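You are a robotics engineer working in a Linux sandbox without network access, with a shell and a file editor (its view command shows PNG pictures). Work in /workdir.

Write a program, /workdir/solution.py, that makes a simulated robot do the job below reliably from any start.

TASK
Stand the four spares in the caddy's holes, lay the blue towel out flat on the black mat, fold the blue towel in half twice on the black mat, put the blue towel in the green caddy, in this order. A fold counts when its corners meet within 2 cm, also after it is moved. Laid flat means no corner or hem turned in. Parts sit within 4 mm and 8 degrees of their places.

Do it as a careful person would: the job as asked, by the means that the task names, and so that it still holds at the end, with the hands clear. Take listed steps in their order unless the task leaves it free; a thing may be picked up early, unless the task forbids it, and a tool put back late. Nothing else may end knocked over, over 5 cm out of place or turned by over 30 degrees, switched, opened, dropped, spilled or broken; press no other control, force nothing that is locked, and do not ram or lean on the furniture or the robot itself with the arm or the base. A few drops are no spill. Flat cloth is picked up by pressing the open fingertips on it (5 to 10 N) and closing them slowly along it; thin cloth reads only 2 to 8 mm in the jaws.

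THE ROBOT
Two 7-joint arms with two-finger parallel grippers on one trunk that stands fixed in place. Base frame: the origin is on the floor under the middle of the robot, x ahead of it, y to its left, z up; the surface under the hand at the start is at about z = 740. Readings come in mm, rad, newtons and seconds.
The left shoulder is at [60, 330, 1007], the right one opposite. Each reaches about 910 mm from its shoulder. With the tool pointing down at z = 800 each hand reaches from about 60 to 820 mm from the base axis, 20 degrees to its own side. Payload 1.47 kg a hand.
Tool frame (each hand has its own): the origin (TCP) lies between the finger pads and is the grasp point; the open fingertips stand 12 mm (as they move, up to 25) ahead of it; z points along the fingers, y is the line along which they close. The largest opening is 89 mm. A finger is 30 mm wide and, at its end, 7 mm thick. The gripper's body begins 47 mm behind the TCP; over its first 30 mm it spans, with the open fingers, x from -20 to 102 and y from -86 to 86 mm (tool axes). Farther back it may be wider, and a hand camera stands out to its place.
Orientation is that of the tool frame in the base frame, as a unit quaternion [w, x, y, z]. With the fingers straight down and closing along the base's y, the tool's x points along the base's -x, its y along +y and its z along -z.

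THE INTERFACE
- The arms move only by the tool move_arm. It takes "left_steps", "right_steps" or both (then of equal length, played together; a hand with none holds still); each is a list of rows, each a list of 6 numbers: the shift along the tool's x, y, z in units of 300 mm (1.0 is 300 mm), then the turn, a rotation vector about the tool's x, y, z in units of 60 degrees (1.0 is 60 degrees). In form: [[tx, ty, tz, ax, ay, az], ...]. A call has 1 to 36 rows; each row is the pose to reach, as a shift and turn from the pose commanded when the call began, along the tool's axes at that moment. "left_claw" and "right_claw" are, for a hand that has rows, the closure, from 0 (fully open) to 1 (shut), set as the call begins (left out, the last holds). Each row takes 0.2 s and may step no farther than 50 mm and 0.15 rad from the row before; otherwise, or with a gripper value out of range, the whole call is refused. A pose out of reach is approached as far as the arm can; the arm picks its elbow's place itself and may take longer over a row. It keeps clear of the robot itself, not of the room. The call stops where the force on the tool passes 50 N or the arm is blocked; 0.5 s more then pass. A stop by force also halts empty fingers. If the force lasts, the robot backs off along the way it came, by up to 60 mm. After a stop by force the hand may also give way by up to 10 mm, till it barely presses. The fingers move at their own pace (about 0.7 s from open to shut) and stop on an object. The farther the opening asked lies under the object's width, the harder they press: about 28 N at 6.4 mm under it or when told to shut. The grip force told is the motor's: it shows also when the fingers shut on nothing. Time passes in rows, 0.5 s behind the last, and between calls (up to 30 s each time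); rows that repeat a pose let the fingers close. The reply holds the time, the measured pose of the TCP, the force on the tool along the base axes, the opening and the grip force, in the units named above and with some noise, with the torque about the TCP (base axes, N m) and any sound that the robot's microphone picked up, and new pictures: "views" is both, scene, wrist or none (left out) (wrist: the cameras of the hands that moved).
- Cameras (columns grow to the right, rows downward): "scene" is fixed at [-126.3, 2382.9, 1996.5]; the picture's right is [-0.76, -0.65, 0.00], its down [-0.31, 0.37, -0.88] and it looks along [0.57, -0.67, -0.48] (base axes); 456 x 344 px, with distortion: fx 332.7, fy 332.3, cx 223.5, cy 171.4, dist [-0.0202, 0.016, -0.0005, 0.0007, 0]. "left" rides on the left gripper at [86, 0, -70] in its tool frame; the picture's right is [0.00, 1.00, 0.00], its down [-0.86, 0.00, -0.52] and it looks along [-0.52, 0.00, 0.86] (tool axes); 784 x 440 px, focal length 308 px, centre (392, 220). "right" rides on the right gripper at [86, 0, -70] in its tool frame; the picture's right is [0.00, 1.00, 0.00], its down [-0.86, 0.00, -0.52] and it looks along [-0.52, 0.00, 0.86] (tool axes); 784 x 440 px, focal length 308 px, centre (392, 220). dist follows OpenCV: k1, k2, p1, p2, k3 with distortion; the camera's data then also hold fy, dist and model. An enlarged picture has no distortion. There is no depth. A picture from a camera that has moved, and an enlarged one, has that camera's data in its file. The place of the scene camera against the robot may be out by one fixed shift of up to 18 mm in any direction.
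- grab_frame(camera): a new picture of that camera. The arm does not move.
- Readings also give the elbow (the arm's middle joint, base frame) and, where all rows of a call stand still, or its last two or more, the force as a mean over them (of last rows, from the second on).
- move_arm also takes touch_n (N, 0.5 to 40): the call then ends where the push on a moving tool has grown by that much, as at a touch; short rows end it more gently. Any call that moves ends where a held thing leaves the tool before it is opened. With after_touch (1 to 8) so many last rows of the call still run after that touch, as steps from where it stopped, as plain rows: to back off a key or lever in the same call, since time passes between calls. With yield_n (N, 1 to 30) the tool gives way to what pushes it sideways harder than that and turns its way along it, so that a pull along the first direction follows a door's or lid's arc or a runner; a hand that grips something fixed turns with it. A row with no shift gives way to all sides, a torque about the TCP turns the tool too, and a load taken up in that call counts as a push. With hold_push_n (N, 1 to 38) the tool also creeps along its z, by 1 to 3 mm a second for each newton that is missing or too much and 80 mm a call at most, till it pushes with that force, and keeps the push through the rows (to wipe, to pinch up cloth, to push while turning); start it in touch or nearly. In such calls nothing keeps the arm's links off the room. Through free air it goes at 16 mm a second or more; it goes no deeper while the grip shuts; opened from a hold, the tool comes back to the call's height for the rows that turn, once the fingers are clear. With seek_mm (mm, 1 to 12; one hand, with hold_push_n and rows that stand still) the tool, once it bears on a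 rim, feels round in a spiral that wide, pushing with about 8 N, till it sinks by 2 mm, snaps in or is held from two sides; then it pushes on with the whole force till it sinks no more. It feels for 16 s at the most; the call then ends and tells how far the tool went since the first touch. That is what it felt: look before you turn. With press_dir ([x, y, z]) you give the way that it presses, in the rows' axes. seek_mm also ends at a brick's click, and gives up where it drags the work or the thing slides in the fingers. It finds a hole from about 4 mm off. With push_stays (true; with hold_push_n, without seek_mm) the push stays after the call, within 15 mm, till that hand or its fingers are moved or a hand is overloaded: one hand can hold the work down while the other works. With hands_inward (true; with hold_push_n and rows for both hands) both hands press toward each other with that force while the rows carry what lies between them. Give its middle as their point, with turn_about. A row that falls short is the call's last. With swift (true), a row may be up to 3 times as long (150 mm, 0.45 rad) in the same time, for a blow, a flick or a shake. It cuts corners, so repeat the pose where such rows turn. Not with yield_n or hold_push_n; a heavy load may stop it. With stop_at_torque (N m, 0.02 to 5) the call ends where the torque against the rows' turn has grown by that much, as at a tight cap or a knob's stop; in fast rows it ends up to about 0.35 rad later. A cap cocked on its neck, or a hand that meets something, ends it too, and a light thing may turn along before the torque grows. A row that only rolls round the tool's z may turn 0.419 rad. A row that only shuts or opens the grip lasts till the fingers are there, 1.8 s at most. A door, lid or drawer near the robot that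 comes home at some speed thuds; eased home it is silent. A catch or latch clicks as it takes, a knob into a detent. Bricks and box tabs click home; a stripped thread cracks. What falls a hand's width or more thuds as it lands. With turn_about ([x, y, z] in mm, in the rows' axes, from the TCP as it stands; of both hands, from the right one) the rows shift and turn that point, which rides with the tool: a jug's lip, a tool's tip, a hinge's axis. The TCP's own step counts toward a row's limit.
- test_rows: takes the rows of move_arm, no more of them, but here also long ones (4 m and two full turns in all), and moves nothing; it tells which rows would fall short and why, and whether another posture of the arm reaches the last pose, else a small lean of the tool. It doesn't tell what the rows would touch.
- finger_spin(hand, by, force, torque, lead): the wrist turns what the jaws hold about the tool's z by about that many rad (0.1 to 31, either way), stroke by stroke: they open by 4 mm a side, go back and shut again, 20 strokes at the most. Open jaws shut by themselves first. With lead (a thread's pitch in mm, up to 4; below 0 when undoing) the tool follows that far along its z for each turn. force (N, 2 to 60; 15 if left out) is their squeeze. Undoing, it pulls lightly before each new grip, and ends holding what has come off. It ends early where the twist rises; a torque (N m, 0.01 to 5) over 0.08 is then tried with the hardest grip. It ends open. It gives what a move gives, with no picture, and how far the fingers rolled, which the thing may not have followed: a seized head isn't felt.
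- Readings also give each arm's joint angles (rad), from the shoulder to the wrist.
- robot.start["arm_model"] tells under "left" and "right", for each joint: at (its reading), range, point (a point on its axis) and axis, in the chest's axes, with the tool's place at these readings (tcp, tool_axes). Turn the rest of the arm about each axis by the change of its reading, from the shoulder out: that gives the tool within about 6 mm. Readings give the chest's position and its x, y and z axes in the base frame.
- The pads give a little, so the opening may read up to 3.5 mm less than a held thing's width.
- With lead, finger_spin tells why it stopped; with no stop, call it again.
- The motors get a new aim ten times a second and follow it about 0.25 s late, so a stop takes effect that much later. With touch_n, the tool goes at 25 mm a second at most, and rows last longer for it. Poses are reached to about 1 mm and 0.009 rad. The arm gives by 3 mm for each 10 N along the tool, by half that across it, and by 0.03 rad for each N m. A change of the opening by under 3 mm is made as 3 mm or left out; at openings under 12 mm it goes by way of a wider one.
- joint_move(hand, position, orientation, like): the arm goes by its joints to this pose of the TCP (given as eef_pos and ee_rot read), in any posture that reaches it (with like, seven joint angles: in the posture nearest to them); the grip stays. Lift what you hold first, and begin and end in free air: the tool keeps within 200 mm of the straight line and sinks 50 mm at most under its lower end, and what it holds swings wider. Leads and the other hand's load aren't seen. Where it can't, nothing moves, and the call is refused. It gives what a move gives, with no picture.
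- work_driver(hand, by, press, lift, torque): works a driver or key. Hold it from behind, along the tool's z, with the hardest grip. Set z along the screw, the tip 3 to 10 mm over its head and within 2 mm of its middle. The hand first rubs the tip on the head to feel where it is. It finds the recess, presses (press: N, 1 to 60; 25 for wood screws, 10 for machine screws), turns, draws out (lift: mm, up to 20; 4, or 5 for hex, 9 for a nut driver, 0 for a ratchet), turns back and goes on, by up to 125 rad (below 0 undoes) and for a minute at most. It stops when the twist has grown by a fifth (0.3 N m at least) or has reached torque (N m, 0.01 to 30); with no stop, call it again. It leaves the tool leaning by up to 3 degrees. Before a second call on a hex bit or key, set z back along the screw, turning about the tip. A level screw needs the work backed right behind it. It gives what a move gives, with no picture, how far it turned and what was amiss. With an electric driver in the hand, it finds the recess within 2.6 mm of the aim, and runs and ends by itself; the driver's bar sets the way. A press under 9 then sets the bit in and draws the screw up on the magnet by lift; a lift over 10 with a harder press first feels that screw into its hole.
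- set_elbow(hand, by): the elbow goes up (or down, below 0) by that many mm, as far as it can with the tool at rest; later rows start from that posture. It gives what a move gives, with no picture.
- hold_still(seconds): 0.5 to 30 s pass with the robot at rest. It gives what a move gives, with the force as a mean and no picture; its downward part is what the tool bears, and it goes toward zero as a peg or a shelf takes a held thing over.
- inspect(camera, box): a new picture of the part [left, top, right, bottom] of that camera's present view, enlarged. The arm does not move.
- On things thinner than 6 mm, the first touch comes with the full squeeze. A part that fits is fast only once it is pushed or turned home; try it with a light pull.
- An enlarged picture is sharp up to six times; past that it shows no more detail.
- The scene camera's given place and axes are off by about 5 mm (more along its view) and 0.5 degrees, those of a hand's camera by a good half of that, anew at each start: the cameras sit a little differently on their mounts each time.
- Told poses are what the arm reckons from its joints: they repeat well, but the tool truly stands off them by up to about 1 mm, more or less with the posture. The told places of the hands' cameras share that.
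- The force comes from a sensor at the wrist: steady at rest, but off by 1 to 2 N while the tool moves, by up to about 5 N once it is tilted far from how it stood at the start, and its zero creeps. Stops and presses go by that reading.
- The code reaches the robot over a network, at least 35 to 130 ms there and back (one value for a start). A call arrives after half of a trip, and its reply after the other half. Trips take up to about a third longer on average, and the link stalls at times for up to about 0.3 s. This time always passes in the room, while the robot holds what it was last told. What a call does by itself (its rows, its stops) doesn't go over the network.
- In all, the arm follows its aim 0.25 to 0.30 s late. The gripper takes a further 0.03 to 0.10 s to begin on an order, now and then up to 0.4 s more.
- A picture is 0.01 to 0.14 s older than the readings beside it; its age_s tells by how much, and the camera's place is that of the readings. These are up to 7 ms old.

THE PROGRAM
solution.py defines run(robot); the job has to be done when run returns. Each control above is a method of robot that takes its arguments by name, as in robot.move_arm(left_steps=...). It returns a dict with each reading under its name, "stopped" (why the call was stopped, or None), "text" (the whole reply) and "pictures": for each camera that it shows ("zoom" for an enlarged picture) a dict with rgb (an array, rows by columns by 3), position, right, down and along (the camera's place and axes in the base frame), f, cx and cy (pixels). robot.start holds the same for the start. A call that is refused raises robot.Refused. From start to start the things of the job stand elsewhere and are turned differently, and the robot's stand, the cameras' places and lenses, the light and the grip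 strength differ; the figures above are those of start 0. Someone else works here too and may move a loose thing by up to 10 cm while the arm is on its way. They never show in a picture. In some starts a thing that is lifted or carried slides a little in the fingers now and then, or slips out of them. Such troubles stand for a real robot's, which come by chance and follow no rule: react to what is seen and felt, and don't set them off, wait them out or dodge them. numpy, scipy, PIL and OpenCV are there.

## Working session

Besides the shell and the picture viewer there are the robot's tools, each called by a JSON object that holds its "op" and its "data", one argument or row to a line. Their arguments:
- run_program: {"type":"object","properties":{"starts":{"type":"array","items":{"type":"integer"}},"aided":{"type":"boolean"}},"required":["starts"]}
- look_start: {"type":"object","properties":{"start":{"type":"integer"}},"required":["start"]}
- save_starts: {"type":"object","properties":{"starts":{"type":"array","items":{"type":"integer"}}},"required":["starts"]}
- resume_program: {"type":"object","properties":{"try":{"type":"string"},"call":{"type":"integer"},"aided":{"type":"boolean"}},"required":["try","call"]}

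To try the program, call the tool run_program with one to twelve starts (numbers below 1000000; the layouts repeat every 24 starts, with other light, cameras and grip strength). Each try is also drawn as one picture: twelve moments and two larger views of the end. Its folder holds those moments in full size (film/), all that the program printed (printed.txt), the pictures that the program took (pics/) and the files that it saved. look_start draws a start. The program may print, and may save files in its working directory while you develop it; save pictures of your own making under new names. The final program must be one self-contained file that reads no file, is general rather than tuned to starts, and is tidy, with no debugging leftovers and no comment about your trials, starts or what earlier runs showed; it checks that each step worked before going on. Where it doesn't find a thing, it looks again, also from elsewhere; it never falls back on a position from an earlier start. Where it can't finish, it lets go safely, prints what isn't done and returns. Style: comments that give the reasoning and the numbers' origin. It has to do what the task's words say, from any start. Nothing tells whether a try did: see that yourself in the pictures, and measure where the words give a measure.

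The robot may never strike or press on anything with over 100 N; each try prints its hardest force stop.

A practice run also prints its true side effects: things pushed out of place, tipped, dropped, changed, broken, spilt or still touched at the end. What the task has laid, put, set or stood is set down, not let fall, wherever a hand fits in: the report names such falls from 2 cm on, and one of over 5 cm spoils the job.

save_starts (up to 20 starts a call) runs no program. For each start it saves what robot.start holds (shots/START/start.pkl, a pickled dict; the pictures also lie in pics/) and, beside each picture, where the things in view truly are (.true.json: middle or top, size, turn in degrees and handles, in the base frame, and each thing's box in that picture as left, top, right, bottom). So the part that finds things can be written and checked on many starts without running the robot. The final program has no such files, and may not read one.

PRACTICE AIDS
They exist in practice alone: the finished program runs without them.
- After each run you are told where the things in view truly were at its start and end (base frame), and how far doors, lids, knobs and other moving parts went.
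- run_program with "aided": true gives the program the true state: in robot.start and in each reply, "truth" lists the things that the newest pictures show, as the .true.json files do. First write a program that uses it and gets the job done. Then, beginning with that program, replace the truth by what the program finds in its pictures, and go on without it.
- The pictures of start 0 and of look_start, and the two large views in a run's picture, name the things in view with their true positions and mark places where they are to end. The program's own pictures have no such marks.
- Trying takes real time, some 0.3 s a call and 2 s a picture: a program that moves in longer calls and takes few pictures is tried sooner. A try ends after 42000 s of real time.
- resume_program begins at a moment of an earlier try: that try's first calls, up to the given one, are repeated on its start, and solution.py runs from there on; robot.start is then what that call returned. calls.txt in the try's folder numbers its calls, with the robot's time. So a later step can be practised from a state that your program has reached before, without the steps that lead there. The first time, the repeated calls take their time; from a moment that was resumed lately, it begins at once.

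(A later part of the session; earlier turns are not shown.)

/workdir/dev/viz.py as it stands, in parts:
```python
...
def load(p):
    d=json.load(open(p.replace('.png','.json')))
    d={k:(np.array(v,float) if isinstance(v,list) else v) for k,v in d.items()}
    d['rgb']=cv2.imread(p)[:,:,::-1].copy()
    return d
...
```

```bash
cd /workdir/src; cat b_find.py
```

```text
# ---------------------------------------------------------------------------------- finding things

# rings: (radius, height) of the coloured part of the body. hole: its width in the caddy's block.
# grip: how far above its foot a spare is taken, near its top so that the fingers clear the block.
Spare = namedtuple('Spare', 'name colour width height rings hole grip')
TUBE = Spare('tube spanner', None, 22, 70, ((11, 0), (11, 70)), 23.3, 60)
POT = Spare('grease pot', 'blue', 41, 54, ((20, 7), (20.5, 54)), 41.3, 48)
CARTON = Spare('plug carton', 'yellow', 24, 75, ((17, 0), (17, 75)), 25.5, 63)
PHIAL = Spare('oil phial', 'orange', 32, 84, ((16, 0), (16, 61), (11, 67)), 33.4, 59)
# The narrow gaps between the holes suit this order best.
SPARES = (TUBE, POT, CARTON, PHIAL)

# foot: the middle of the bottom face. heading: of a side if it stands, of its top if it lies.
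# misfit: how far (mm) the outline seen is from the one expected.
Place = namedtuple('Place', 'foot heading lying misfit')
Caddy = namedtuple('Caddy', 'box block holes')   # the box heads toward the block's end


def find_mat(view):
    """The mat is the large patch darker than the table (0.6 times as bright) and without colour."""
    grid = np.stack(np.meshgrid(np.arange(400., 1000, 2), np.arange(-500., 400, 2), [MAT]), -1)[:, :, 0]
    pixels = view.pixels(grid)
    grey, saturation = sample(view.grey, pixels), sample(view.saturation, pixels)
    plain = view.inside(pixels) & (saturation < 0.2)
    ahead = plain & (pixels[..., 1] < 250)         # the fingers begin below this row
    limit = cv2.threshold(grey[ahead].clip(0, 255).astype(np.uint8), 0, 255, cv2.THRESH_OTSU)[0]
    level = np.median(grey[ahead & (grey < limit)])
    found = patches(opened(plain & (grey < 1.28 * level) & (grey > 0.72 * level), 15), 150 ** 2)
    if found:
        mat = Box.around((found[0] - .5) * 2 + grid[0, 0, :2])
        if area_of(found[0]) * 4 > 0.7 * mat.length * mat.width:
            return mat


def white_balance(view, mat):
    """The gains that make the mat grey."""
    grid = [mat.point(ahead, left) for ahead in range(-60, 160, 10) for left in range(-160, 160, 10)]
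    pixels = view.pixels(grid)
    columns, rows = pixels[view.inside(pixels)].astype(int).T
    colour = np.median(view.rgb[rows, columns], 0)
    return colour.mean() / colour


def find_caddy(view):
    """The green tray, and the wooden block across one end of it."""
    green = opened(view.mask('green'), 2)
    found = patches(cv2.dilate(green, np.ones((3, 3))), 2000)
    if not found or not view.inside(found[0]).all():
        return None
    box = Box.around(view.on_level(found[0], CADDY_RIM))
    if box.width > box.length:
        box = Box.around(view.on_level(found[0], CADDY_RIM), box.heading + 90)
    rows, columns = np.nonzero(opened(view.mask('wood') & (view.saturation < COLOURS['orange'][2])))
    wood = view.on_level(np.c_[columns, rows] + .5, BLOCK_TOP)
    wood = wood[box.holds(wood)]
    if len(wood) < 200:
        return None
    if np.median(box.local(wood)[:, 0]) < 0:
        box = box._replace(heading=wrap(box.heading + 180))
    # The block takes up the last 60 mm of the tray.
    return Caddy(box, Box(box.point(box.length / 2 - 32), box.heading, 60, box.width), {})


def outline_of(spare, width, heading, count=32):
    """Points along the outline of a spare's cross-section, or of its hole."""
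    ring = circle(width / 2, count)
    if spare is CARTON:
        ring = (ring * (width / 2) / np.abs(ring).max(1, keepdims=True)) @ turn(UP, -heading)[:2, :2]
    return np.c_[ring, np.zeros(count)]


def contrast(view, image, centres, outer, inner):
    """How much higher the image is on the outer outline than on the inner, all the way round.

    It is the mean of the two weakest of eight sectors, so a mere arc of an edge does not count.
    """
    step = sample(image, view.pixels(centres[:, None] + outer)) - sample(image, view.pixels(centres[:, None] + inner))
    return np.sort(step.reshape(len(centres), 8, -1).mean(2), 1)[:, :2].mean(1)


def best_spot(score, box, z, step=1.5):
    """Where in the box the score is highest: first on a grid, then to a fifth of a millimetre."""
    def grid(reach_ahead, reach_left, step):
        ahead, left = np.meshgrid(np.arange(-reach_ahead, reach_ahead, step), np.arange(-reach_left, reach_left, step))
        return np.c_[ahead.ravel(), left.ravel(), 0 * left.ravel()] @ turn(UP, -box.heading)

    spots = box.point(z=z) + grid(box.length / 2, box.width / 2, step)
    spots = spots[score(spots).argmax()] + grid(3, 3, 0.2)
    scores = score(spots)
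    return spots[scores >= scores.max() - 0.1 * abs(scores.max())].mean(0), scores.max()


def find_hole(view, caddy, spare):
    """The middle of the spare's hole: the spot with wood all round an outline of its size."""
    wood = np.log(view.rgb[..., 0] + 10)          # the block's top is redder and lighter than any hole
    outer, inner = (outline_of(spare, spare.hole + more, caddy.box.heading) for more in (3, -3))
    hole, score = best_spot(lambda spots: contrast(view, wood, spots, outer, inner), caddy.block, BLOCK_TOP)
    DBG['hole'] = score  #DBG
    return hole if score > 0.25 else None


def body_points(spare, foot, heading, lying):
    """Points on the rims of a spare's coloured body."""
    if spare is CARTON:
        section = circle(1, 4, 45)
    else:
        section = circle(1, 24)
    points = np.vstack([np.c_[radius * section, np.full(len(section), z)] for radius, z in spare.rings])
    return foot + points @ (turn(UP, heading) @ turn([0, 1, 0], 90 * lying)).T


def middle_of(spare, place):
    return place.foot + spare.height / 2 * (toward(place.heading) if place.lying else UP)


def fit_body(view, spare, pixels):
    """The standing or lying place whose outline matches that of these pixels best.

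    Convex outlines are compared by how far they reach in each of 24 directions.
    """
    ways = circle(1, 24)
    reach = (pixels @ ways.T).max(0) + 0.5
    rough = view.on_level((pixels.min(0) + pixels.max(0)) / 2, MAT + 25)
    scale = (view.eye[2] - MAT - 25) / view.focal
    places = []
    for lying, heading in ((False, 0), (False, 45), (True, 0), (True, 60), (True, 120)):
        def place_of(values):
            foot = at_height(values, MAT)
            if lying:
                foot += spare.width / 2 * UP - spare.height / 2 * toward(values[2])
            return foot, values[2], lying

        def misfit(values):
            return scale * ((view.pixels(body_points(spare, *place_of(values))) @ ways.T).max(0) - reach)

        fit = least_squares(misfit, [*rough[:2], heading], loss='soft_l1', diff_step=None, max_nfev=25)
        places.append(Place(*place_of(fit.x), float(np.sqrt(np.mean(fit.fun ** 2)))))
    return min(places, key=lambda place: place.misfit)


def find_tube(view, area):
    """A standing tube shows as a bright ring round a dark bore."""
    light = np.log(view.grey + 10)
    ring, bore, beside = (outline_of(TUBE, width, 0, 16) for width in (20, 13, 27))

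    def score(spots):
        return np.minimum(contrast(view, light, spots, ring, bore), contrast(view, light, spots, ring, beside) + 0.3)

    top, strength = best_spot(score, area, MAT + TUBE.height, 2)
    DBG['tube'] = strength  #DBG
    return Place(at_height(top, MAT), 0., False, 0.) if strength > 0.35 else None


def find_spare(view, spare, area):
    """The spare's place within the area, or None."""
    if spare is TUBE:
        return find_tube(view, area)
    # The label parts a body's colour into pieces, which 25 mm of closing join again.
    mask = opened(view.mask(spare.colour), 2)
    gap = int(25 * view.focal / (view.eye[2] - MAT)) | 1
    joined = cv2.dilate(mask, cv2.getStructuringElement(cv2.MORPH_ELLIPSE, (gap, gap))) if spare is PHIAL else mask
    count, labels = cv2.connectedComponents(cv2.dilate(joined, np.ones((5, 5))))
    places = []
    for label in range(1, count):
        rows, columns = np.nonzero(mask & (labels == label))
        pixels = np.c_[columns, rows] + .5
        size = len(pixels) * ((view.eye[2] - MAT - 30) / view.focal) ** 2
        if 150 < size < 9000 and area.holds(view.on_level(pixels.mean(0), MAT + 30)):
            places.append(fit_body(view, spare, pixels))
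    return min((place for place in places if place.misfit < 12), key=lambda place: place.misfit, default=None)
```

```bash
cd /workdir/src; cat c_spares.py
```

```text
# ---------------------------------------------------------------------------------- the bench

# From 430 mm up a camera takes in 600 by 1100 mm; its fingers hide only what is nearer than x = 540.
LOOKOUT = {hand: np.array([600., 200. * SIDE[hand], MAT + 430]) for hand in HANDS}
# Other viewpoints, as offsets from the first.
ELSEWHERE = np.array([[0, 0, 0], [70, 0, -40], [-40, 90, -20], [50, 170, -50], [40, -110, -30]], float)


def park(rig, hand):
    """Draws a hand back toward its shoulder, out of the other's way."""
    rig.move({hand: (np.array([450., 330. * SIDE[hand] - 60 * (hand == 'right') * SIDE[hand], 1120.]), tool(0, LOOK_DOWN))})


def look_from(rig, hand, eye, axes=tool(0, LOOK_DOWN), jaws=None):
    rig.move({hand: looking(eye, axes)}, jaws, rest=1)
    return rig.view(hand)


def search(rig, finder, what):
    """Applies a finder to the right camera's view of the bench, from one place after another."""
    for offset in ELSEWHERE:
        found = finder(look_from(rig, 'right', LOOKOUT['right'] + offset, jaws=WIDE))
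        if found is not None:
            return found
    raise Setback(f'{what} is not to be seen')


def set_up(rig):
    """Brings both cameras over the bench, calibrates them and returns the mat."""
    for hand in HANDS:
        rig.posture(hand, looking(LOOKOUT[hand]))
    for hand in HANDS:
        rig.calibrate(hand, [View(rig.robot.start['pictures'][hand]), rig.view(hand)])
    left = rig.view('left')
    park(rig, 'left')
    mat = search(rig, find_mat, 'the mat')
    rig.gains = {'left': white_balance(left, mat), 'right': white_balance(rig.view('right'), mat)}
    note('SETUP', repr(dict(mat=[mat.centre.round(1).tolist(), *np.round(mat[1:], 1).tolist()], shift={h: v.round(2).tolist() for h, v in rig.shift.items()}, gains={h: v.round(3).tolist() for h, v in rig.gains.items()})))  #DBG
    return mat


# ---------------------------------------------------------------------------------- the spares

LEAN = 25                     # with this lean the arm reaches the block, and the camera sees the hole
CLEAR = MAT + 135             # at this height of the TCP the fingers pass over every standing spare
ROOM = 14                     # the jaws open this much wider than a spare to go down round it


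def clearance(point, axes, opening, others):
    """The least gap between the gripper and other spares, given as {spare: place}."""
    # A finger is 8 mm thick at its tip and its links stand out more and more toward the body.
    shell = [(x, side * (opening / 2 + out), z) for side in (1, -1) for x in (-15, 0, 15)
             for z, out in ((20, 0), (20, 8), (0, 9), (-12, 14), (-25, 24), (-40, 40))]
    shell += [(x, y, z) for x in (-20, 20, 60, 102) for y in range(-60, 61, 30) for z in (-47, -77)]
    shell = point + np.array(shell) @ axes.T
    gap = 50.
    for spare, place in others.items():
        way = toward(place.heading) if place.lying else UP
        along = (shell - place.foot) @ way
        beside = np.linalg.norm(shell - place.foot - along[:, None] * way, axis=1) - spare.rings[-1][0] - 3 * (spare is PHIAL)
        gap = min(gap, np.maximum(beside, np.maximum(along - spare.height, -along)).min())
    return gap


def grasp_of(spare, place, heading):
    """The spare is held by the ends of the pads, 14 mm ahead of the TCP."""
    axes = tool(heading, LEAN)
    return place.foot + spare.grip * UP - 14 * axes[:, 2], axes


def best_heading(rig, spare, place, others):
    """The heading that leaves the fingers most room, else the easiest, and that room."""
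    easy = bearing('right', place.foot) / 2
    if spare is CARTON:
        headings = [wrap(place.heading, 90) + quarter for quarter in (-90, 0, 90)]
    else:
        headings = range(-40, 81, 10)
    rooms = {heading: clearance(*grasp_of(spare, place, heading), spare.width + ROOM, others)
             for heading in headings
             if -50 <= heading <= 85 and rig.reaches('right', grasp_of(spare, place, heading))}
    if not rooms:
        return easy, -50.
    heading = max(rooms, key=lambda heading: min(rooms[heading], 12) - 0.05 * abs(heading - easy))
    return heading, rooms[heading]


def around(point, size):
    return Box(at_height(point, MAT), 0., size, size)


def pick(rig, spare, place, others):
    """Grips a standing spare. It is looked at again from close by, as it may have been moved."""
    heading = best_heading(rig, spare, place, others)[0]
    for _ in range(3):
        axes = tool(heading, LEAN)
        view = look_from(rig, 'right', at_height(place.foot, CLEAR + 100), axes, spare.width + ROOM)
        seen = find_spare(view, spare, around(place.foot, 90))
        if seen is None or seen.lying:
            raise Setback(f'the {spare.name} no longer stands where it stood')
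        moved, place = distance(seen.foot, place.foot), seen
        heading = best_heading(rig, spare, place, others)[0]
        if moved < 8:
            break
    point, axes = grasp_of(spare, place, heading)
    rig.move({'right': (at_height(point, CLEAR), axes)})
    rig.move({'right': (point, axes)}, step=5, touch_n=4)
    if rig.stopped:
        raise Setback(f'a finger met something beside the {spare.name}')
    seen = find_spare(rig.view('right'), spare, around(place.foot, 30))
    if seen is None or distance(seen.foot, place.foot) > 5:
        raise Setback(f'the {spare.name} is not between the fingers')
    return place, close_on(rig, spare, place.foot)


def close_on(rig, spare, point):
    """Closes the jaws; returns where the given point of the spare then is in the tool's frame."""
    # 3 mm under the width holds firmly and spares the carton.
    rig.grip('right', spare.width - 3)
    check_held(rig, spare)
    held = rig.axes('right').T @ (point - rig.position('right'))
    return held * [1, 0, 1]                        # the jaws have centred it


def check_held(rig, spare):
    if not -1.8 < rig.opening('right') - spare.width < 3:
        raise Setback(f'the {spare.name} is not in the jaws')


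def lower_to_touch(rig, depth, force=3):
    rig.move({'right': (rig.position('right') - depth * UP, None)}, step=4, touch_n=force)


def insert(rig, spare, held, caddy):
    """Carries the held spare to its hole and lets it down to the caddy's floor; returns the hole."""
    # The carton has to be square to its hole. The tube's is next to the wall, which the wrist
    # keeps off by leaning toward it.
    axes = tool(caddy.box.heading - 20 * (spare is TUBE), LEAN)

    def over(point, z):
        return at_height(point, z) - axes @ held, axes

    def foot():
        return rig.position('right') + rig.axes('right') @ held

    high = MAT + PHIAL.height + 10
    front = -55 * toward(caddy.box.heading)
    hole = caddy.holes[spare]
    rig.rise('right', high - foot()[2])
    rig.move({'right': [over(hole + front, high), over(hole + front, BLOCK_TOP + 25)]}, rest=2)
    check_held(rig, spare)
    hole = find_hole(rig.view('right'), Caddy(caddy.box, around(hole, 24), None), spare)
    if hole is None:
        return None
    rig.move({'right': [over(hole, BLOCK_TOP + 25), over(hole, BLOCK_TOP + 12)]}, rest=1)
    # The arm misses a pose by up to 1 mm and half a degree, and the hole is only 0.7 mm wider a side.
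    rig.move({'right': (rig.position('right') + at_height(hole, BLOCK_TOP + 12) - foot(), None)}, rest=1)
    lower_to_touch(rig, foot()[2] - CADDY_FLOOR + 1.5)
    note('first touch', spare.name, foot() - hole, rig.opening('right'))  #DBG
    if rig.stopped and foot()[2] > CADDY_FLOOR + 6:
        check_held(rig, spare)
        rig.play({'right': [rig.pose('right')] * 4}, hold_push_n=6, seek_mm=4,
                 press_dir=(rig.axes('right').T @ -UP).tolist())
        note('seek', foot() - hole, str(rig.stopped)[30:100])  #DBG
    check_held(rig, spare)
    # It may have slid in the jaws, so half of the hole's depth is taken as being in.
    return hole if foot()[2] < BLOCK_TOP - 14 else None


def let_go(rig, spare, room=5):
    """Opens just enough to be free, as the gaps beside a seated spare are 14 mm, and draws off."""
    rig.grip('right', spare.width + room)
    rig.move({'right': (at_height(rig.position('right'), CLEAR + 5), None)}, step=25)


def put_back(rig, spare, held, pose):
    """Stands the held spare where it was taken from, so that it can be gripped afresh."""
    high = pose[0][2] + PHIAL.height + 10
    rig.move({'right': [(at_height(rig.position('right'), high), None), (at_height(pose[0], high), pose[1]),
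                        (pose[0] + 20 * UP, None)]})
    lower_to_touch(rig, 30)
    let_go(rig, spare, ROOM)


def seat(rig, spare, place, others, caddy):
    place, held = pick(rig, spare, place, others)
    taken = rig.pose('right')
    hole = insert(rig, spare, held, caddy)
    if hole is None:
        put_back(rig, spare, held, taken)
        raise Setback(f'the {spare.name} did not go into its hole')
    let_go(rig, spare)
    # From straight above only its top shows, and that has to lie over the hole.
    view = look_from(rig, 'right', at_height(hole, CLEAR + 108), tool(caddy.box.heading - 20 * (spare is TUBE), LEAN))
    seen = find_spare(view, spare, around(hole, 36))
    note('seated', spare.name, seen and (seen.foot - hole, seen.lying, seen.misfit))  #DBG
    if seen is None or seen.lying or distance(seen.foot[:2], hole[:2]) > 5:
        keep(view, 'not seated')  #DBG
        raise Setback(f'the {spare.name} does not stand in its hole')


def survey_holes(rig):
    """Finds the caddy and, from close above its block, the holes that are empty."""
    caddy = search(rig, find_caddy, 'the caddy')
    view = look_from(rig, 'right', caddy.block.point(-40, 10, CLEAR + 125))
    holes = {spare: find_hole(view, caddy, spare) for spare in SPARES}
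    return caddy._replace(holes={spare: hole for spare, hole in holes.items() if hole is not None})


def survey_spares(rig, mat, caddy, wanted):
    """Where the wanted spares are. They may have been moved 100 mm, or have fallen into the caddy."""
    area = mat._replace(length=mat.length + 40, width=mat.width + 160)
    places = {}

    def finder(view):
        for spare in wanted:
            place = places.get(spare) or find_spare(view, spare, area)
            if place:
                places[spare] = place
        keep(view, 'survey', [middle_of(s, p) for s, p in places.items()], true=False)  #DBG
        return places if len(places) == len(wanted) else None

    try:
        return search(rig, finder, 'a spare')
    except Setback:
        return places


def stand_spares(rig, mat):
    """Seats one spare after another; returns the names of those that it could not."""
    wanted, caddy = list(SPARES), None
    for _ in range(16):
        try:
            caddy = caddy or survey_holes(rig)
            places = survey_spares(rig, mat, caddy, wanted)
            others = {spare: {s: p for s, p in places.items() if s is not spare} for spare in places}
            ready = [spare for spare in wanted if spare in places and spare in caddy.holes]
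            if not ready:
                raise Setback('no spare with an empty hole is to be seen')
            # Take the first in order round which the fingers have 4 mm, else the one with most room.
            spare = max(ready, key=lambda s: min(best_heading(rig, s, places[s], others[s])[1], 4) - 50 * places[s].lying)
            seat(rig, spare, places[spare], others[spare], caddy)
            wanted.remove(spare)
        except Setback as setback:
            print(f'Trying again: {setback}.')
            caddy = None
            rig.grip('right', min(rig.opening('right') + 8, WIDE))
            rig.move({'right': (at_height(rig.position('right'), max(CLEAR + 40, rig.position('right')[2])), None)})
        if not wanted:
            break
    return [spare.name for spare in wanted]
```

```bash
cd /workdir/src; cat d_1see.py d_2spread.py dbg.py t3.py t4.py
```

```text
# ---------------------------------------------------------------------------------- seeing the towel

LENGTH, WIDTH = 350., 250.
DIAGONAL = np.hypot(LENGTH, WIDTH)
CLOTH = MAT + 2.5                        # the top of one layer on the mat

# point: where the two hems would meet. inward: the heading of the line that halves their angle.
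# gap: how far the cloth falls short of the point; a corner that is turned in leaves 12 mm or more.
Corner = namedtuple('Corner', 'point inward angle gap')


def towel_outline(view, area, z=CLOTH):
    """The outline of the largest blue patch within the area, a point a millimetre, or None."""
    mask = opened(view.mask('towel'), 2)
    mask[rows, columns] = area.holds(view.on_level(np.c_[columns, rows] + .5, z))
    found = patches(mask, (60 * view.focal / (view.eye[2] - z)) ** 2)
    if not found:
        return None
    points = view.on_level(np.vstack([found[0][::2], found[0][:1]]), z)
    along = np.r_[0, np.cumsum(np.linalg.norm(np.diff(points, axis=0), axis=1))]
    points = np.array([np.interp(np.arange(along[-1]), along, column) for column in points.T]).T
    return points if cv2.contourArea(np.float32(points[:, :2]), True) > 0 else points[::-1]


def corner_at(outline, index):
    """The corner near a point of a counter-clockwise outline, from its hems 35 to 95 mm away."""
    hems = []
    for way in (1, -1):
        points = outline[(index + way * np.arange(35, 95)) % len(outline)]
        direction = np.linalg.svd(points - points.mean(0), full_matrices=False)[2][0]
        hems.append((points.mean(0), direction * np.sign(direction @ (points[-1] - points[0]))))
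    angle = (heading_of(hems[1][1]) - heading_of(hems[0][1])) % 360
    point = meeting_point(hems)[0] if 30 < angle < 150 else outline[index]
    return Corner(point, wrap(heading_of(hems[0][1]) + angle / 2), angle, np.linalg.norm(outline - point, axis=1).min())


def corners_of(outline):
    """The places where the outline turns outward by more than 45 degrees within 50 mm each way."""
    ahead, behind = np.roll(outline, -50, 0) - outline, outline - np.roll(outline, 50, 0)
    bend = np.degrees(np.arctan2(np.cross(behind, ahead)[:, 2], (behind * ahead).sum(1)))
    bend = gaussian_filter1d(bend, 8, mode='wrap')
    peaks = np.nonzero((bend > 45) & (bend == maximum_filter1d(bend, 81, mode='wrap')))[0]
    return [corner_at(outline, index) for index in peaks]


def lowest_ray(view, top, ahead):
    """The line of sight to the lowest point of the cloth that hangs from the top, and that point.

    The point is taken to lie in the upright plane through the top that faces the heading `ahead`.
    """
    mask = opened(view.mask('towel'), 2)
    rays = view.rays(np.c_[columns, rows] + .5)
    points = view.eye + rays * ((top - view.eye) @ toward(ahead) / np.maximum(rays @ toward(ahead), 0.05))[:, None]
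    mask[rows, columns] = (np.abs((points - top) @ toward(ahead + 90)) < 80) & (points[:, 2] > top[2] - 560)
    count, labels, sizes, _ = cv2.connectedComponentsWithStats(mask)
    if count < 2 or sizes[1:, cv2.CC_STAT_AREA].max() < 300:
        raise Setback('the towel does not hang from the hand')
    heights = np.where(labels[rows, columns] == 1 + sizes[1:, cv2.CC_STAT_AREA].argmax(), points[:, 2], np.inf)
    lowest = heights < heights.min() + 2
    keep(view, 'lowest', [points[lowest].mean(0)])  #DBG
    return (view.eye, unit(rays[lowest].mean(0))), points[lowest].mean(0)


# ---------------------------------------------------------------------------------- handling cloth

EMPTY = 0.9                              # shut jaws read up to 0.4 mm; with one layer in them, 1.5 or more
PINCH = 44                               # jaws this wide raise a ridge; narrower ones slide over the cloth


def touching(point, axes, opening, z=MAT):
    """The pose in which the fingertips' lowest edge is at this height over the point."""
    edge = [-15 * np.sign(axes[2, 0]) * (abs(axes[2, 0]) > 0.05), 0, finger_length(opening)]
    return at_height(point, z) - axes @ edge, axes


def raised(pose, by):
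    return pose[0] + by * UP, pose[1]


def across(hand, heading, lean=0.):
    """The orientation with the jaws closing along the heading, leaning that way."""
    return tool(heading, lean, 90 * SIDE[hand])


def check_cloth(rig, hands):
    for hand in hands:
        if rig.opening(hand) < EMPTY:
            raise Setback(f'the {hand} hand has no cloth in it')


def pinch(rig, spots, thickness=3.):
    """Presses the open fingertips on the cloth at {hand: (point, axes)} and closes them along it."""
    poses = {hand: touching(*spot, PINCH) for hand, spot in spots.items()}
    rig.move({hand: [raised(pose, thickness + 60), raised(pose, thickness + 5)] for hand, pose in poses.items()}, PINCH)
    if thickness > 10:
        rig.move({hand: raised(pose, 5) for hand, pose in poses.items()}, step=5, touch_n=4)
    for opening in (PINCH, 0):
        rig.play({hand: [rig.pose(hand)] * 2 for hand in spots}, opening, hold_push_n=9)
    rig.rise(list(spots), 40)
    note('pinch', [rig.opening(hand) for hand in spots])  #DBG
    check_cloth(rig, spots)


def shake(rig, hands, times=2):
    """Jerks the cloth up and down by 100 mm, which shakes out folds that friction would keep."""
    rig.play({hand: [raised(rig.pose(hand), by) for by in (-100, -100, 0, 0) * times + (0, 0, 0)] for hand in hands},
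             swift=True)
    check_cloth(rig, hands)


def abreast(middle, span, lean, rolls):
    """Poses for two hands side by side; a roll of 90 turns a hand's camera toward the other."""
    return {hand: (np.array(middle, float) + [0, SIDE[hand] * span / 2, 0], tool(0, lean, SIDE[hand] * rolls[hand]))
            for hand in HANDS}


def in_turn(*stages):
    return {hand: [stage[hand] for stage in stages] for hand in HANDS}


def stretch(rig, most):
    """Draws the hands apart till the cloth pulls with 2 N; returns the span that leaves it just slack."""
    more = (most - distance(*map(rig.position, HANDS))) / 2
    rig.move({hand: (rig.position(hand) + [0, SIDE[hand] * more, 0], None) for hand in HANDS}, step=5, touch_n=2)
    check_cloth(rig, HANDS)
    note('span', distance(*map(rig.position, HANDS)), [rig.opening(hand) for hand in HANDS])  #DBG
    return distance(*map(rig.position, HANDS)) - 10


def draw_on(rig, mat, end, span, rolls):
    """Lays the cloth that hangs from both hands by drawing it on to the table over the near edge.

    Let down from above, a corner may land bent under and stay so; the edge combs it out instead.
    """
    near = mat.point(-mat.length / 2)[0]            # the table ends 25 mm before the mat
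    high = rig.position('left')[2]
    rig.move(in_turn(abreast((near - 75, end[1], high), span, 0, rolls),
                     abreast((near - 75, end[1], MAT + 90), span, 0, rolls)), rest=2)
    rig.move(in_turn(abreast((end[0] - 90, end[1], MAT + 60), span, 8, rolls),
                     abreast((end[0], end[1], MAT + 38), span, 15, rolls)), step=22)
    check_cloth(rig, HANDS)


def release(rig, hands, opening=30):
    rig.grip(hands, opening)
    rig.rise(hands, 70)


def look_at_towel(rig, hand, mat, y):
    """The towel's outline, from where the open fingers hide nothing on the table."""
    area = mat._replace(centre=mat.point(0, 90), length=mat.length + 160, width=mat.width + 270)
    for offset in ELSEWHERE * [1, -SIDE[hand], 1]:
        view = look_from(rig, hand, np.array([560, y, MAT + 430]) + offset, jaws=WIDE)
        outline = towel_outline(view, area)
        if outline is not None:
            keep(view, 'towel', [c.point for c in corners_of(outline)], [outline[::5]]); towel()  #DBG
            return outline
    raise Setback('the towel is not to be seen')


# ---------------------------------------------------------------------------------- spreading

def stand_by(rig, hand):
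    rig.posture(hand, outstretched(hand, (440, 310 * SIDE[hand], 1100), 25))


def pick_up(rig, mat):
    """Takes the towel up anyhow; returns the hand that holds it."""
    for hand in HANDS:
        stand_by(rig, hand)
    outline = look_at_towel(rig, 'left', mat, 120)
    # Near its rim there are fewest layers. Take the easiest place to reach that is 35 mm inside.
    hand = 'left' if outline[:, 1].mean() > mat.centre[1] else 'right'
    spots = np.stack(np.meshgrid(np.arange(500., 900, 8), np.arange(-400., 400, 8)), -1).reshape(-1, 2)
    depths = np.array([cv2.pointPolygonTest(np.float32(outline[::4, :2]), tuple(spot), True) for spot in spots])
    spots = spots[depths >= min(35, depths.max())]
    spot = spots[np.linalg.norm(spots - [600, 120 * SIDE[hand]], axis=1).argmin()]
    if hand == 'right':
        stand_by(rig, 'left')
    pinch(rig, {hand: (spot, tool(bearing(hand, spot)))}, thickness=60)
    rig.move({hand: outstretched(hand, at_height(spot, 1050), 25)})
    return hand


def hold_up(rig, hand, z, roll):
    """Holds the towel on the other hand's side; seen from there, nothing blue is behind it."""
    lean = np.interp(z, [1150, 1390], [40, 75])          # as steep as the arm's reach allows
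    rig.posture(hand, outstretched(hand, (690, -120 * SIDE[hand], z), lean, roll))


def take_lowest(rig, hand, roll):
    """Grips the lowest point of the towel that the other hand holds; returns how far down it hung.

    Of a hanging cloth that is a corner: the opposite one, if the cloth hangs by a corner.
    """
    upper = OTHER[hand]

    def top():
        return rig.position(upper) + 20 * rig.axes(upper)[:, 2]

    def sight(back, aside, z):
        eye = at_height(top(), z) - back * forward + aside * toward(ahead - 90 * SIDE[hand])
        return lowest_ray(look_from(rig, hand, eye, tool(bearing(hand, eye), 80), WIDE), top(), ahead)

    ahead = bearing(hand, top())
    forward = toward(ahead)
    rig.move({hand: outstretched(hand, at_height(top(), 1080) - 210 * forward, 40)})
    for _ in range(3):
        # A first look from above; then the tip is brought to z = 975, as the wrist cannot bend up
        # far enough any lower, and found from two sides with the camera nearly level.
        below = rig.position(upper)[2] - sight(210, 0, 1120)[1][2] - 15
        hold_up(rig, upper, np.clip(975 + below, 1210, 1400), roll)
        level = max(rig.position(upper)[2] - below, 975)
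        tip, miss = meeting_point([sight(170, 90, level + 65)[0], sight(180, 0, level + 65)[0]])
        note('tip', tip, miss, top()[2] - tip[2]); towel()  #DBG
        if miss > 6 or distance(tip[:2], top()[:2]) > 100 or abs(tip[2] - level) > 60:
            continue
        # The fingers come up round the tip from below, till 24 mm of it are between the pads.
        grasp, axes = outstretched(hand, tip + 9 * UP - 6 * forward, 90)
        rig.move({hand: [(grasp - 45 * UP, axes), (grasp, axes)]}, step=25)
        rig.grip(hand, 0)
        keep(rig.view(hand), 'taken'); note('taken', rig.opening(hand), rig.joints(hand))  #DBG
        if rig.opening(hand) > EMPTY:
            return top()[2] - tip[2]
        rig.move({hand: (grasp - 30 * UP - 90 * forward, axes)}, WIDE)
    raise Setback('the lowest corner could not be gripped')


def hold_diagonal(rig, upper):
    """Passes the towel from hand to hand till they hold opposite corners, side by side."""
    # A corner gripped in the air leaves the jaws on the camera's side. So the hand rolls after the
    # cloth, which would else be bent back over a finger and keep the crease.
    roll = 90
    for _ in range(5):
        lower, side = OTHER[upper], SIDE[upper]
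        hold_up(rig, upper, 1230, roll * side)
        shake(rig, [upper])
        scene('hang')  #DBG
        length = take_lowest(rig, lower, roll * side)
        corner = rig.position(lower)
        rig.posture(upper, outstretched(upper, corner + 0.8 * length * np.array([0.05, 0.8 * side, 0.6]), 45, 100 * side))
        back = corner - 60 * toward(bearing(lower, corner)) + 30 * UP
        rig.move({lower: outstretched(lower, back, 35)})
        rig.posture(lower, outstretched(lower, back, 35, -80 * side * (length > 280)))
        scene('side by side')  #DBG
        check_cloth(rig, [lower])
        if length > DIAGONAL - 45:
            return
        rig.grip(upper, WIDE)
        rig.move({upper: (rig.position(upper) - 70 * rig.axes(upper)[:, 2], None)})
        stand_by(rig, upper)
        upper, roll = lower, 150
    raise Setback('the towel does not hang out to its full length')


def lay_diagonal(rig, mat):
    """Lays the towel, held by opposite corners, so that the other two stick out toward the robot."""
    rolls = {hand: 90 for hand in HANDS}
    poses = abreast((600, 0, 1120), DIAGONAL - 90, 25, rolls)
    for hand in sorted(HANDS, key=lambda hand: -rig.position(hand)[2]):
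        rig.posture(hand, poses[hand])
    span = stretch(rig, DIAGONAL + 10)
    rig.move(abreast((600, 0, 1120), span - 15, 25, rolls))
    shake(rig, HANDS)
    scene('diagonal')  #DBG
    draw_on(rig, mat, (mat.point(-mat.length / 2)[0] + 245, 0), span, rolls)


def spread(rig, mat):
    hold_diagonal(rig, pick_up(rig, mat))
    lay_diagonal(rig, mat)
    release(rig, ['right'])
    outline = look_at_towel(rig, 'right', mat, -60)
    note([(c.point.round(), round(c.inward), round(c.angle), round(c.gap)) for c in corners_of(outline)])  #DBG


# ---- development hooks
import time, pickle
np.set_printoptions(precision=1, suppress=True, linewidth=200)
TRUTH = {}; DBG = dict(n=0, calls=0, elbow=0, t0=time.time(), verbose=False, rig=None, log=[])
def dbg_truth(reply, count=0):
    DBG['calls'] += count
    for t in reply.get('truth', None) or []:
        TRUTH[t['name'] + ('T' if 'top' in t else '')] = t
def dbg_call(rig, control):
    DBG['rig'] = rig; DBG['calls'] += 1; dbg_truth(rig.reply)
    e = rig.reply['right_elbow'][1]
    if e < -385 and e < DBG['elbow'] - 3: DBG['elbow'] = e; note('ELBOW', e, rig.position('right'))
    if DBG['verbose']: note(control, *[(rig.position(h), rig.opening(h), np.round(rig.reply[h + '_joint angles'], 1).tolist()) for h in HANDS], str(rig.stopped)[:60])
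def say(*a):
    print('%.0f' % (DBG['rig'].reply['clock'] if DBG['rig'] else 0), *[round(float(x), 1) if isinstance(x, (float, np.floating)) else x for x in a])
def note(*a):
    with open('notes.txt', 'a') as f: print('%.0f #%d' % (DBG['rig'].reply['clock'] if DBG['rig'] else 0, DBG['calls']), *[round(float(x), 1) if isinstance(x, (float, np.floating)) else x for x in a], file=f)
def corners():
    t = TRUTH.get('blue towel'); return t and np.array(t['own_corners'])
def towel(tag=''):
    c = corners()
    if c is not None: note('TOWEL', tag, c.astype(int).tolist(), int(TRUTH['blue towel']['top_z']))
def keep(view, name='', marks=(), lines=(), true=True):
    o = np.ascontiguousarray(view.rgb.clip(0, 255).astype(np.uint8)[:, :, ::-1])
    for p in marks: cv2.circle(o, tuple(map(int, view.pixels(p))), 4, (0, 255, 255), 1)
    for l in lines: cv2.polylines(o, [view.pixels(l).astype(np.int32)], True, (0, 255, 0), 1)
    if true and corners() is not None:
        for i, p in enumerate(corners()):
            q = tuple(map(int, np.clip(view.pixels(p), -99, 999))); cv2.circle(o, q, 2, (0, 0, 255), 1); cv2.putText(o, str(i), (q[0] + 4, q[1]), 0, 0.45, (0, 0, 255))
    DBG['n'] += 1; cv2.putText(o, '%d %s t=%.0f' % (DBG['n'], name, DBG['rig'].reply['clock'] if DBG['rig'] else 0), (10, 22), 0, 0.7, (0, 255, 0), 2)
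    cv2.imwrite('top%03d.png' % DBG['n'], o)
    DBG['log'].append((name, view.eye, view.axes, view.rgb.clip(0, 255).astype(np.uint8), dict(TRUTH)))
def scene(name=''):
    r = DBG['rig'].robot.inspect(camera='scene', box=[330, 70, 440, 190]); dbg_truth(r, 1); keep(View(r['pictures']['zoom']), name)
def dbg_end():
    pickle.dump(DBG['log'], open('log.pkl', 'wb')); say('real', time.time() - DBG['t0'])
ARM={'left': {'at': [0.47717, -0.08604, 0.0384, 2.06123, 0.00349, 1.16658, -2.62759], 'range': [[-3.05433, 3.05433], [-2.02458, 2.05949], [-3.05433, 3.05433], [-0.05236, 3.15905], [-3.05433, 3.05433], [-1.65806, 3.10669], [-3.05433, 3.05433]], 'point': [[60.0, 330.0, 0.0], [60.0, 330.0, 0.0], [37.6, 341.6, 291.9], [83.2, 315.8, 296.4], [383.8, 145.7, 232.9], [383.8, 145.7, 232.9], [449.9, 108.4, 135.8]], 'axis': [[0.0, 0.0, -1.0], [0.4592, 0.8883, 0.0], [0.0763, -0.0394, -0.9963], [0.4928, 0.8701, 0.0033], [-0.8005, 0.4519, 0.3936], [0.4916, 0.8708, 0.0], [0.0002, -0.0002, 1.0]], 'slides': [False, False, False, False, False, False, False], 'tcp': [449.9, 108.4, -14.0], 'tool_axes': [[-1.0, 0.0, 0.0002], [0.0, 1.0, 0.0002], [-0.0002, 0.0002, -1.0]]}, 'right': {'at': [-1.53135, -0.50702, 1.34809, 1.95913, 0.51103, 1.33884, 2.79846], 'range': [[-3.05433, 3.05433], [-2.02458, 2.05949], [-3.05433, 3.05433], [-0.05236, 3.15905], [-3.05433, 3.05433], [-1.65806, 3.10669], [-3.05433, 3.05433]], 'point': [[60.0, -330.0, 0.0], [60.0, -330.0, 0.0], [54.4, -187.8, 256.1], [105.9, -195.9, 261.8], [447.2, -277.6, 248.2], [447.2, -277.6, 248.2], [518.7, -302.8, 151.1]], 'axis': [[0.0, 0.0, 1.0], [0.9992, 0.0395, 0.0], [-0.0192, 0.4852, 0.8742], [0.1871, 0.8606, -0.4736], [0.9163, -0.3267, -0.2318], [0.3364, 0.9417, 0.0024], [-0.001, 0.003, -1.0]], 'slides': [False, False, False, False, False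, False, False], 'tcp': [518.5, -302.4, 1.3], 'tool_axes': [[-1.0, -0.0001, 0.001], [-0.0001, 1.0, 0.003], [-0.001, 0.003, -1.0]]}, 'chest': [0.1, -0.1, 1007.1]}
def dbg_start(robot):
    robot.start.setdefault('arm_model', ARM); robot.start.setdefault('chest position', ARM['chest']); dbg_truth(robot.start)

def resumed(robot, setup=None):
    rig = Rig(robot); DBG['rig'] = rig
    if setup:
        note('SETUP', repr(setup))
        rig.shift = {h: np.array(v) for h, v in setup['shift'].items()}; rig.gains = {h: np.array(v) for h, v in setup['gains'].items()}
        return rig, Box(np.array(setup['mat'][0]), *setup['mat'][1:])
    rig.reply = robot.hold_still(seconds=0.5); rig.grip(HANDS, WIDE); DBG['calls'] += 3
    robot.start['pictures'] = {h: robot.grab_frame(camera=h)['pictures'][h] for h in HANDS}
    return rig, set_up(rig)
def run(robot):
    rig = Rig(robot)
    try:
        mat = set_up(rig)
        say('left', stand_spares(rig, mat))
        note('SPARES DONE')
        spread(rig, mat)
    except Setback as e: say('SETBACK', e)
    finally: dbg_end()
def run(robot):
    rig, mat = resumed(robot)
    try: spread(rig, mat)
    except Setback as e: say('SETBACK', e)
    finally: dbg_end()
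```

```bash
cd /workdir; ls; ls shots | head -30; python3 - <<'E'
import json,glob
for s in sorted(glob.glob('shots/*'),key=lambda p:int(p.split('/')[1]))[:26]:
    fs=glob.glob(s+'/pics/*.true.json')+glob.glob(s+'/*.true.json')
    for f in fs:
        d=json.load(open(f))
        L=d if isinstance(d,list) else d.get('things',d)
        for t in L:
            if t['name']=='blue towel':
                print(s,t.get('own_corners'),t.get('top_z')); break
        else: continue
        break
E
```

```text
__pycache__
dev
pics
runs
shots
solution.py
src
start0
tab.py
0
1
10
11
12
13
14
15
16
17
18
19
2
20
21
22
23
3
4
5
6
7
8
9
shots/0 [[699.0, 221.0, 741.0], [672.0, 152.0, 765.0], [665.0, 182.0, 772.0], [830.0, 277.0, 741.0]] 798.0
shots/1 [[699.0, 221.0, 741.0], [672.0, 152.0, 765.0], [665.0, 182.0, 772.0], [830.0, 277.0, 741.0]] 798.0
shots/2 [[699.0, 221.0, 741.0], [672.0, 152.0, 765.0], [665.0, 182.0, 772.0], [830.0, 277.0, 741.0]] 798.0
shots/3 [[699.0, 221.0, 741.0], [672.0, 152.0, 765.0], [665.0, 182.0, 772.0], [830.0, 277.0, 741.0]] 798.0
shots/4 [[699.0, 221.0, 741.0], [672.0, 152.0, 765.0], [665.0, 182.0, 772.0], [830.0, 277.0, 741.0]] 798.0
shots/5 [[699.0, 221.0, 741.0], [672.0, 152.0, 765.0], [665.0, 182.0, 772.0], [830.0, 277.0, 741.0]] 798.0
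shots/6 [[699.0, 221.0, 741.0], [672.0, 152.0, 765.0], [665.0, 182.0, 772.0], [830.0, 277.0, 741.0]] 798.0
shots/7 [[699.0, 221.0, 741.0], [672.0, 152.0, 765.0], [665.0, 182.0, 772.0], [830.0, 277.0, 741.0]] 798.0
shots/8 [[699.0, 221.0, 741.0], [672.0, 152.0, 765.0], [665.0, 182.0, 772.0], [830.0, 277.0, 741.0]] 798.0
shots/9 [[699.0, 221.0, 741.0], [672.0, 152.0, 765.0], [665.0, 182.0, 772.0], [830.0, 277.0, 741.0]] 798.0
shots/10 [[699.0, 221.0, 741.0], [672.0, 152.0, 765.0], [665.0, 182.0, 772.0], [830.0, 277.0, 741.0]] 798.0
shots/11 [[699.0, 221.0, 741.0], [672.0, 152.0, 765.0], [665.0, 182.0, 772.0], [830.0, 277.0, 741.0]] 798.0
shots/12 [[699.0, 221.0, 741.0], [672.0, 152.0, 765.0], [665.0, 182.0, 772.0], [830.0, 277.0, 741.0]] 798.0
shots/13 [[699.0, 221.0, 741.0], [672.0, 152.0, 765.0], [665.0, 182.0, 772.0], [830.0, 277.0, 741.0]] 798.0
shots/14 [[699.0, 221.0, 741.0], [672.0, 152.0, 765.0], [665.0, 182.0, 772.0], [830.0, 277.0, 741.0]] 798.0
shots/15 [[699.0, 221.0, 741.0], [672.0, 152.0, 765.0], [665.0, 182.0, 772.0], [830.0, 277.0, 741.0]] 798.0
shots/16 [[699.0, 221.0, 741.0], [672.0, 152.0, 765.0], [665.0, 182.0, 772.0], [830.0, 277.0, 741.0]] 798.0
shots/17 [[699.0, 221.0, 741.0], [672.0, 152.0, 765.0], [665.0, 182.0, 772.0], [830.0, 277.0, 741.0]] 798.0
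shots/18 [[699.0, 221.0, 741.0], [672.0, 152.0, 765.0], [665.0, 182.0, 772.0], [830.0, 277.0, 741.0]] 798.0
shots/19 [[699.0, 221.0, 741.0], [672.0, 152.0, 765.0], [665.0, 182.0, 772.0], [830.0, 277.0, 741.0]] 798.0
shots/20 [[699.0, 221.0, 741.0], [672.0, 152.0, 765.0], [665.0, 182.0, 772.0], [830.0, 277.0, 741.0]] 798.0
shots/21 [[699.0, 221.0, 741.0], [672.0, 152.0, 765.0], [665.0, 182.0, 772.0], [830.0, 277.0, 741.0]] 798.0
shots/22 [[699.0, 221.0, 741.0], [672.0, 152.0, 765.0], [665.0, 182.0, 772.0], [830.0, 277.0, 741.0]] 798.0
shots/23 [[699.0, 221.0, 741.0], [672.0, 152.0, 765.0], [665.0, 182.0, 772.0], [830.0, 277.0, 741.0]] 798.0
```

```bash
cd /workdir; ls runs | tr '\n' ' '; cat runs/051_start2/notes.txt | tail -40; cat dev/tv.py dev/tp.py
```

```text
002_start1 004_start0 005_start0 006_start0 007_start0 008_start0 009_start0 010_start0 011_start0 012_start0 013_start0 014_start0 015_start0 016_start0 017_start0 018_start0 019_start0 020_start0 021_start0 022_start0 023_start0 024_start0 025_start0 026_start0 027_start0 028_start0 029_start0 030_start0 031_start0 032_start0 033_start0 034_start0 035_start0 036_start0 037_start0 038_start0 039_start0 040_start0 042_start1 042_start2 042_start3 042_start4 042_start5 042_start6 043_start2 043_start3 044_start2 044_start3 045_start2 045_start3 046_start0 046_start1 046_start2 046_start3 046_start4 046_start5 047_start0 048_start0 049_start0 050_start0 051_start2 051_start3 051_start4 051_start5 052_start2 12 #9 SETUP {'mat': [[692.0, -83.0, 743.0], 0.0, 368.0, 390.0], 'shift': {'left': [2.16, -2.22, 3.2], 'right': [-0.78, -0.19, -0.55]}, 'gains': {'left': [0.9950000047683716, 1.0110000371932983, 0.9950000047683716], 'right': [0.9760000109672546, 1.0119999647140503, 1.0119999647140503]}}
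40 #27 first touch tube spanner [  0.6  -0.6 -27.7] 21.2
44 #31 seated tube spanner (array([  0.4,  -0.1, -29. ]), False, 0.0)
68 #45 first touch grease pot [  0.3   0.1 -27.9] 40.4
72 #49 seated grease pot (array([  0.3,  -0.2, -29. ]), False, 0.38941376454010707)
85 #58 swing 60 -317.8 [ 676.7 -196.3  913.3] [ 734.  -434.2  873.1]
95 #65 first touch plug carton [ 0.6  0.1 -1.9] 24.0
112 #66 seek [ -1.6  -0.7 -11.9] 
147 #90 first touch plug carton [-0.6 -0.6 -2.6] 24.0
153 #91 seek [  2.4   0.1 -29.4]  it sank and bears again, or is held from two sides; the commanded pos
157 #95 seated plug carton (array([ -0.4,  -0.1, -29. ]), False, 0.30615623709783013)
179 #109 first touch oil phial [ -0.4   0.2 -27.9] 32.0
183 #113 seated oil phial (array([  0.2,  -1.2, -29. ]), False, 4.61747301917575)
183 #113 SPARES DONE
188 #117 TOWEL  [[699, 221, 741], [672, 152, 765], [665, 182, 772], [830, 277, 741]] 798
203 #122 pinch [4.0]
219 #134 tip [ 676.8 -177.9 1001. ] 0.9 195.7
219 #134 TOWEL  [[719, -73, 1127], [711, -93, 1192], [710, -108, 1199], [698, -187, 995]] 1212
224 #137 taken 2.0 [ 0.4  0.5 -0.1  2.3  0.  -1.2  0.1]
229 #140 POSTURE right [ 612.8 -193.9 1040.3] [0.24, -0.08, 0.0, 2.17, 0.0, 0.44, 0.0] [0.39, -0.07, -0.15, 2.16, -0.02, 0.44, 0.02] [91.0, -326.0, 1303.0]
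235 #144 REFUSED right [ 690.  120. 1230.] [ 0.6  0.5  0.   1.   0.   0.7 -2.6]
240 #145 POSTURE right [ 690.  120. 1230.] [0.62, 0.53, 0.0, 1.0, 0.0, 0.71, -2.62] [0.4, 0.55, 0.36, 1.01, -0.3, 0.71, -2.48] [231.0, -237.0, 1232.2]
import sys,glob,cv2,pickle,numpy as np,re
# tv.py RUNGLOB name-regex cols width [slice] : kept pictures by name, one row block per run
ds=sorted(d for g in sys.argv[1].split(',') for d in glob.glob(f'/workdir/runs/{g}*')); cols=int(sys.argv[3]); W=int(sys.argv[4]); H=W*440//784; ims=[]
for d in ds:
    names=[l[0] for l in pickle.load(open(d+'/log.pkl','rb'))]
    ps=[d+'/top%03d.png'%(i+1) for i,n in enumerate(names) if re.search(sys.argv[2],n)]
    if len(sys.argv)>5: ps=eval('ps[%s]'%sys.argv[5])
    for p in ps:
        im=cv2.imread(p); k=min(W/im.shape[1],H/im.shape[0]); im=cv2.resize(im,None,fx=k,fy=k,interpolation=cv2.INTER_AREA)
        o=np.zeros((H,W,3),np.uint8); o[:min(H,im.shape[0]),:min(W,im.shape[1])]=im[:H,:W]
        cv2.putText(o,d.split('start')[-1],(5,H-6),0,0.5,(0,255,255)); ims.append(o)
while len(ims)%cols: ims.append(ims[0]*0)
cv2.imwrite('/tmp/a.png',np.vstack([np.hstack(ims[i:i+cols]) for i in range(0,len(ims),cols)])); print(len(ims))
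import sys,glob,cv2,numpy as np
# tp.py RUNGLOB cols width [lo hi] [name filter]
ds=sorted(glob.glob(f'/workdir/runs/{sys.argv[1]}*'))
cols=int(sys.argv[2]); W=int(sys.argv[3]); H=W*440//784; ims=[]
for d in ds:
    ps=sorted(glob.glob(d+'/top*.png'))
    if len(sys.argv)>4: ps=eval('[ps[i] for i in np.r_[%s] if -len(ps)<=i<len(ps)]'%sys.argv[4])
    for p in ps:
        im=cv2.imread(p); k=min(W/im.shape[1],H/im.shape[0]); im=cv2.resize(im,None,fx=k,fy=k,interpolation=cv2.INTER_AREA)
        o=np.zeros((H,W,3),np.uint8); o[:min(H,im.shape[0]),:min(W,im.shape[1])]=im[:H,:W]
        if len(ds)>1: cv2.putText(o,d.split('start')[-1],(W-45,15),0,0.5,(0,255,255))
        ims.append(o)
while len(ims)%cols: ims.append(ims[0]*0)
cv2.imwrite('/tmp/a.png',np.vstack([np.hstack(ims[i:i+cols]) for i in range(0,len(ims),cols)])); print(len(ims))
```

```bash
cd /workdir/dev; python3 - <<'E'
import pickle,cv2,numpy as np
L=pickle.load(open('/workdir/runs/051_start2/log.pkl','rb'))
print([l[0] for l in L])
for l in L:
    if l[0]=='towel':
        im=l[3][:,:,::-1]; cv2.imwrite('/tmp/a.png',cv2.resize(im[20:300,180:560],None,fx=3,fy=3,interpolation=cv2.INTER_CUBIC)); break
E
```

```text
['survey', 'survey', 'survey', 'survey', 'survey', 'towel', 'hang', 'lowest', 'lowest', 'lowest', 'taken', 'side by side', 'hang', 'lowest', 'lowest']
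```

View /tmp/a.png

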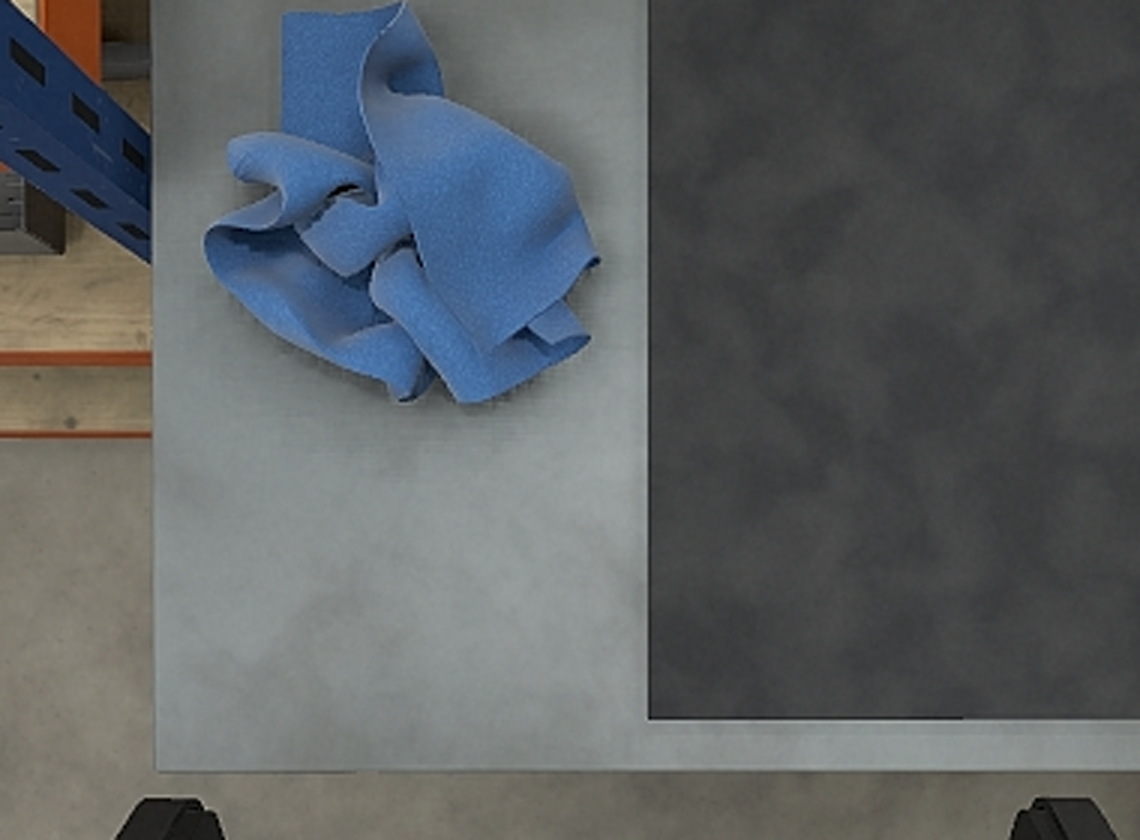

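```bash
cd /workdir/dev; for r in 015 016 019 020 021 022 023 024 025 026; do echo $r $(ls ../runs/${r}_start0/ | tr '\n' ' '); done; python3 - <<'E'
import cv2,glob,numpy as np
ims=[]
for r in ['016','019','020','021','022','023','024','025','026']:
    ps=sorted(glob.glob(f'/workdir/runs/{r}_start0/top*.png'))
    if not ps: continue
    im=cv2.imread(ps[-1]); im=cv2.resize(im,(560,int(560*im.shape[0]/im.shape[1])));o=np.zeros((400,560,3),np.uint8);o[:min(400,im.shape[0])]=im[:400]
    cv2.putText(o,r,(5,390),0,0.8,(0,255,255),2); ims.append(o)
while len(ims)%3: ims.append(ims[0]*0)
cv2.imwrite('/tmp/a.png',np.vstack([np.hstack(ims[i:i+3]) for i in range(0,len(ims),3)]))
E
```

```text
015 calls.txt film film.png pics printed.txt solution.py top01.png top02.png top03.png top04.png
016 calls.txt film film.png pics printed.txt solution.py
019 calls.txt film film.png pics printed.txt solution.py top01.png top02.png top03.png top04.png top05.png top06.png top07.png
020 calls.txt film film.png pics printed.txt solution.py top01.png top02.png top03.png
021 calls.txt film film.png pics printed.txt solution.py
022 calls.txt film film.png pics printed.txt solution.py top01.png top02.png top03.png
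023 calls.txt film film.png pics printed.txt solution.py top01.png top02.png top03.png top04.png top05.png
024 calls.txt film film.png pics printed.txt solution.py top01.png top02.png top03.png
025 calls.txt film film.png pics printed.txt solution.py top01.png top02.png top03.png
026 calls.txt film film.png pics printed.txt solution.py top01.png top02.png top03.png top04.png top05.png
```

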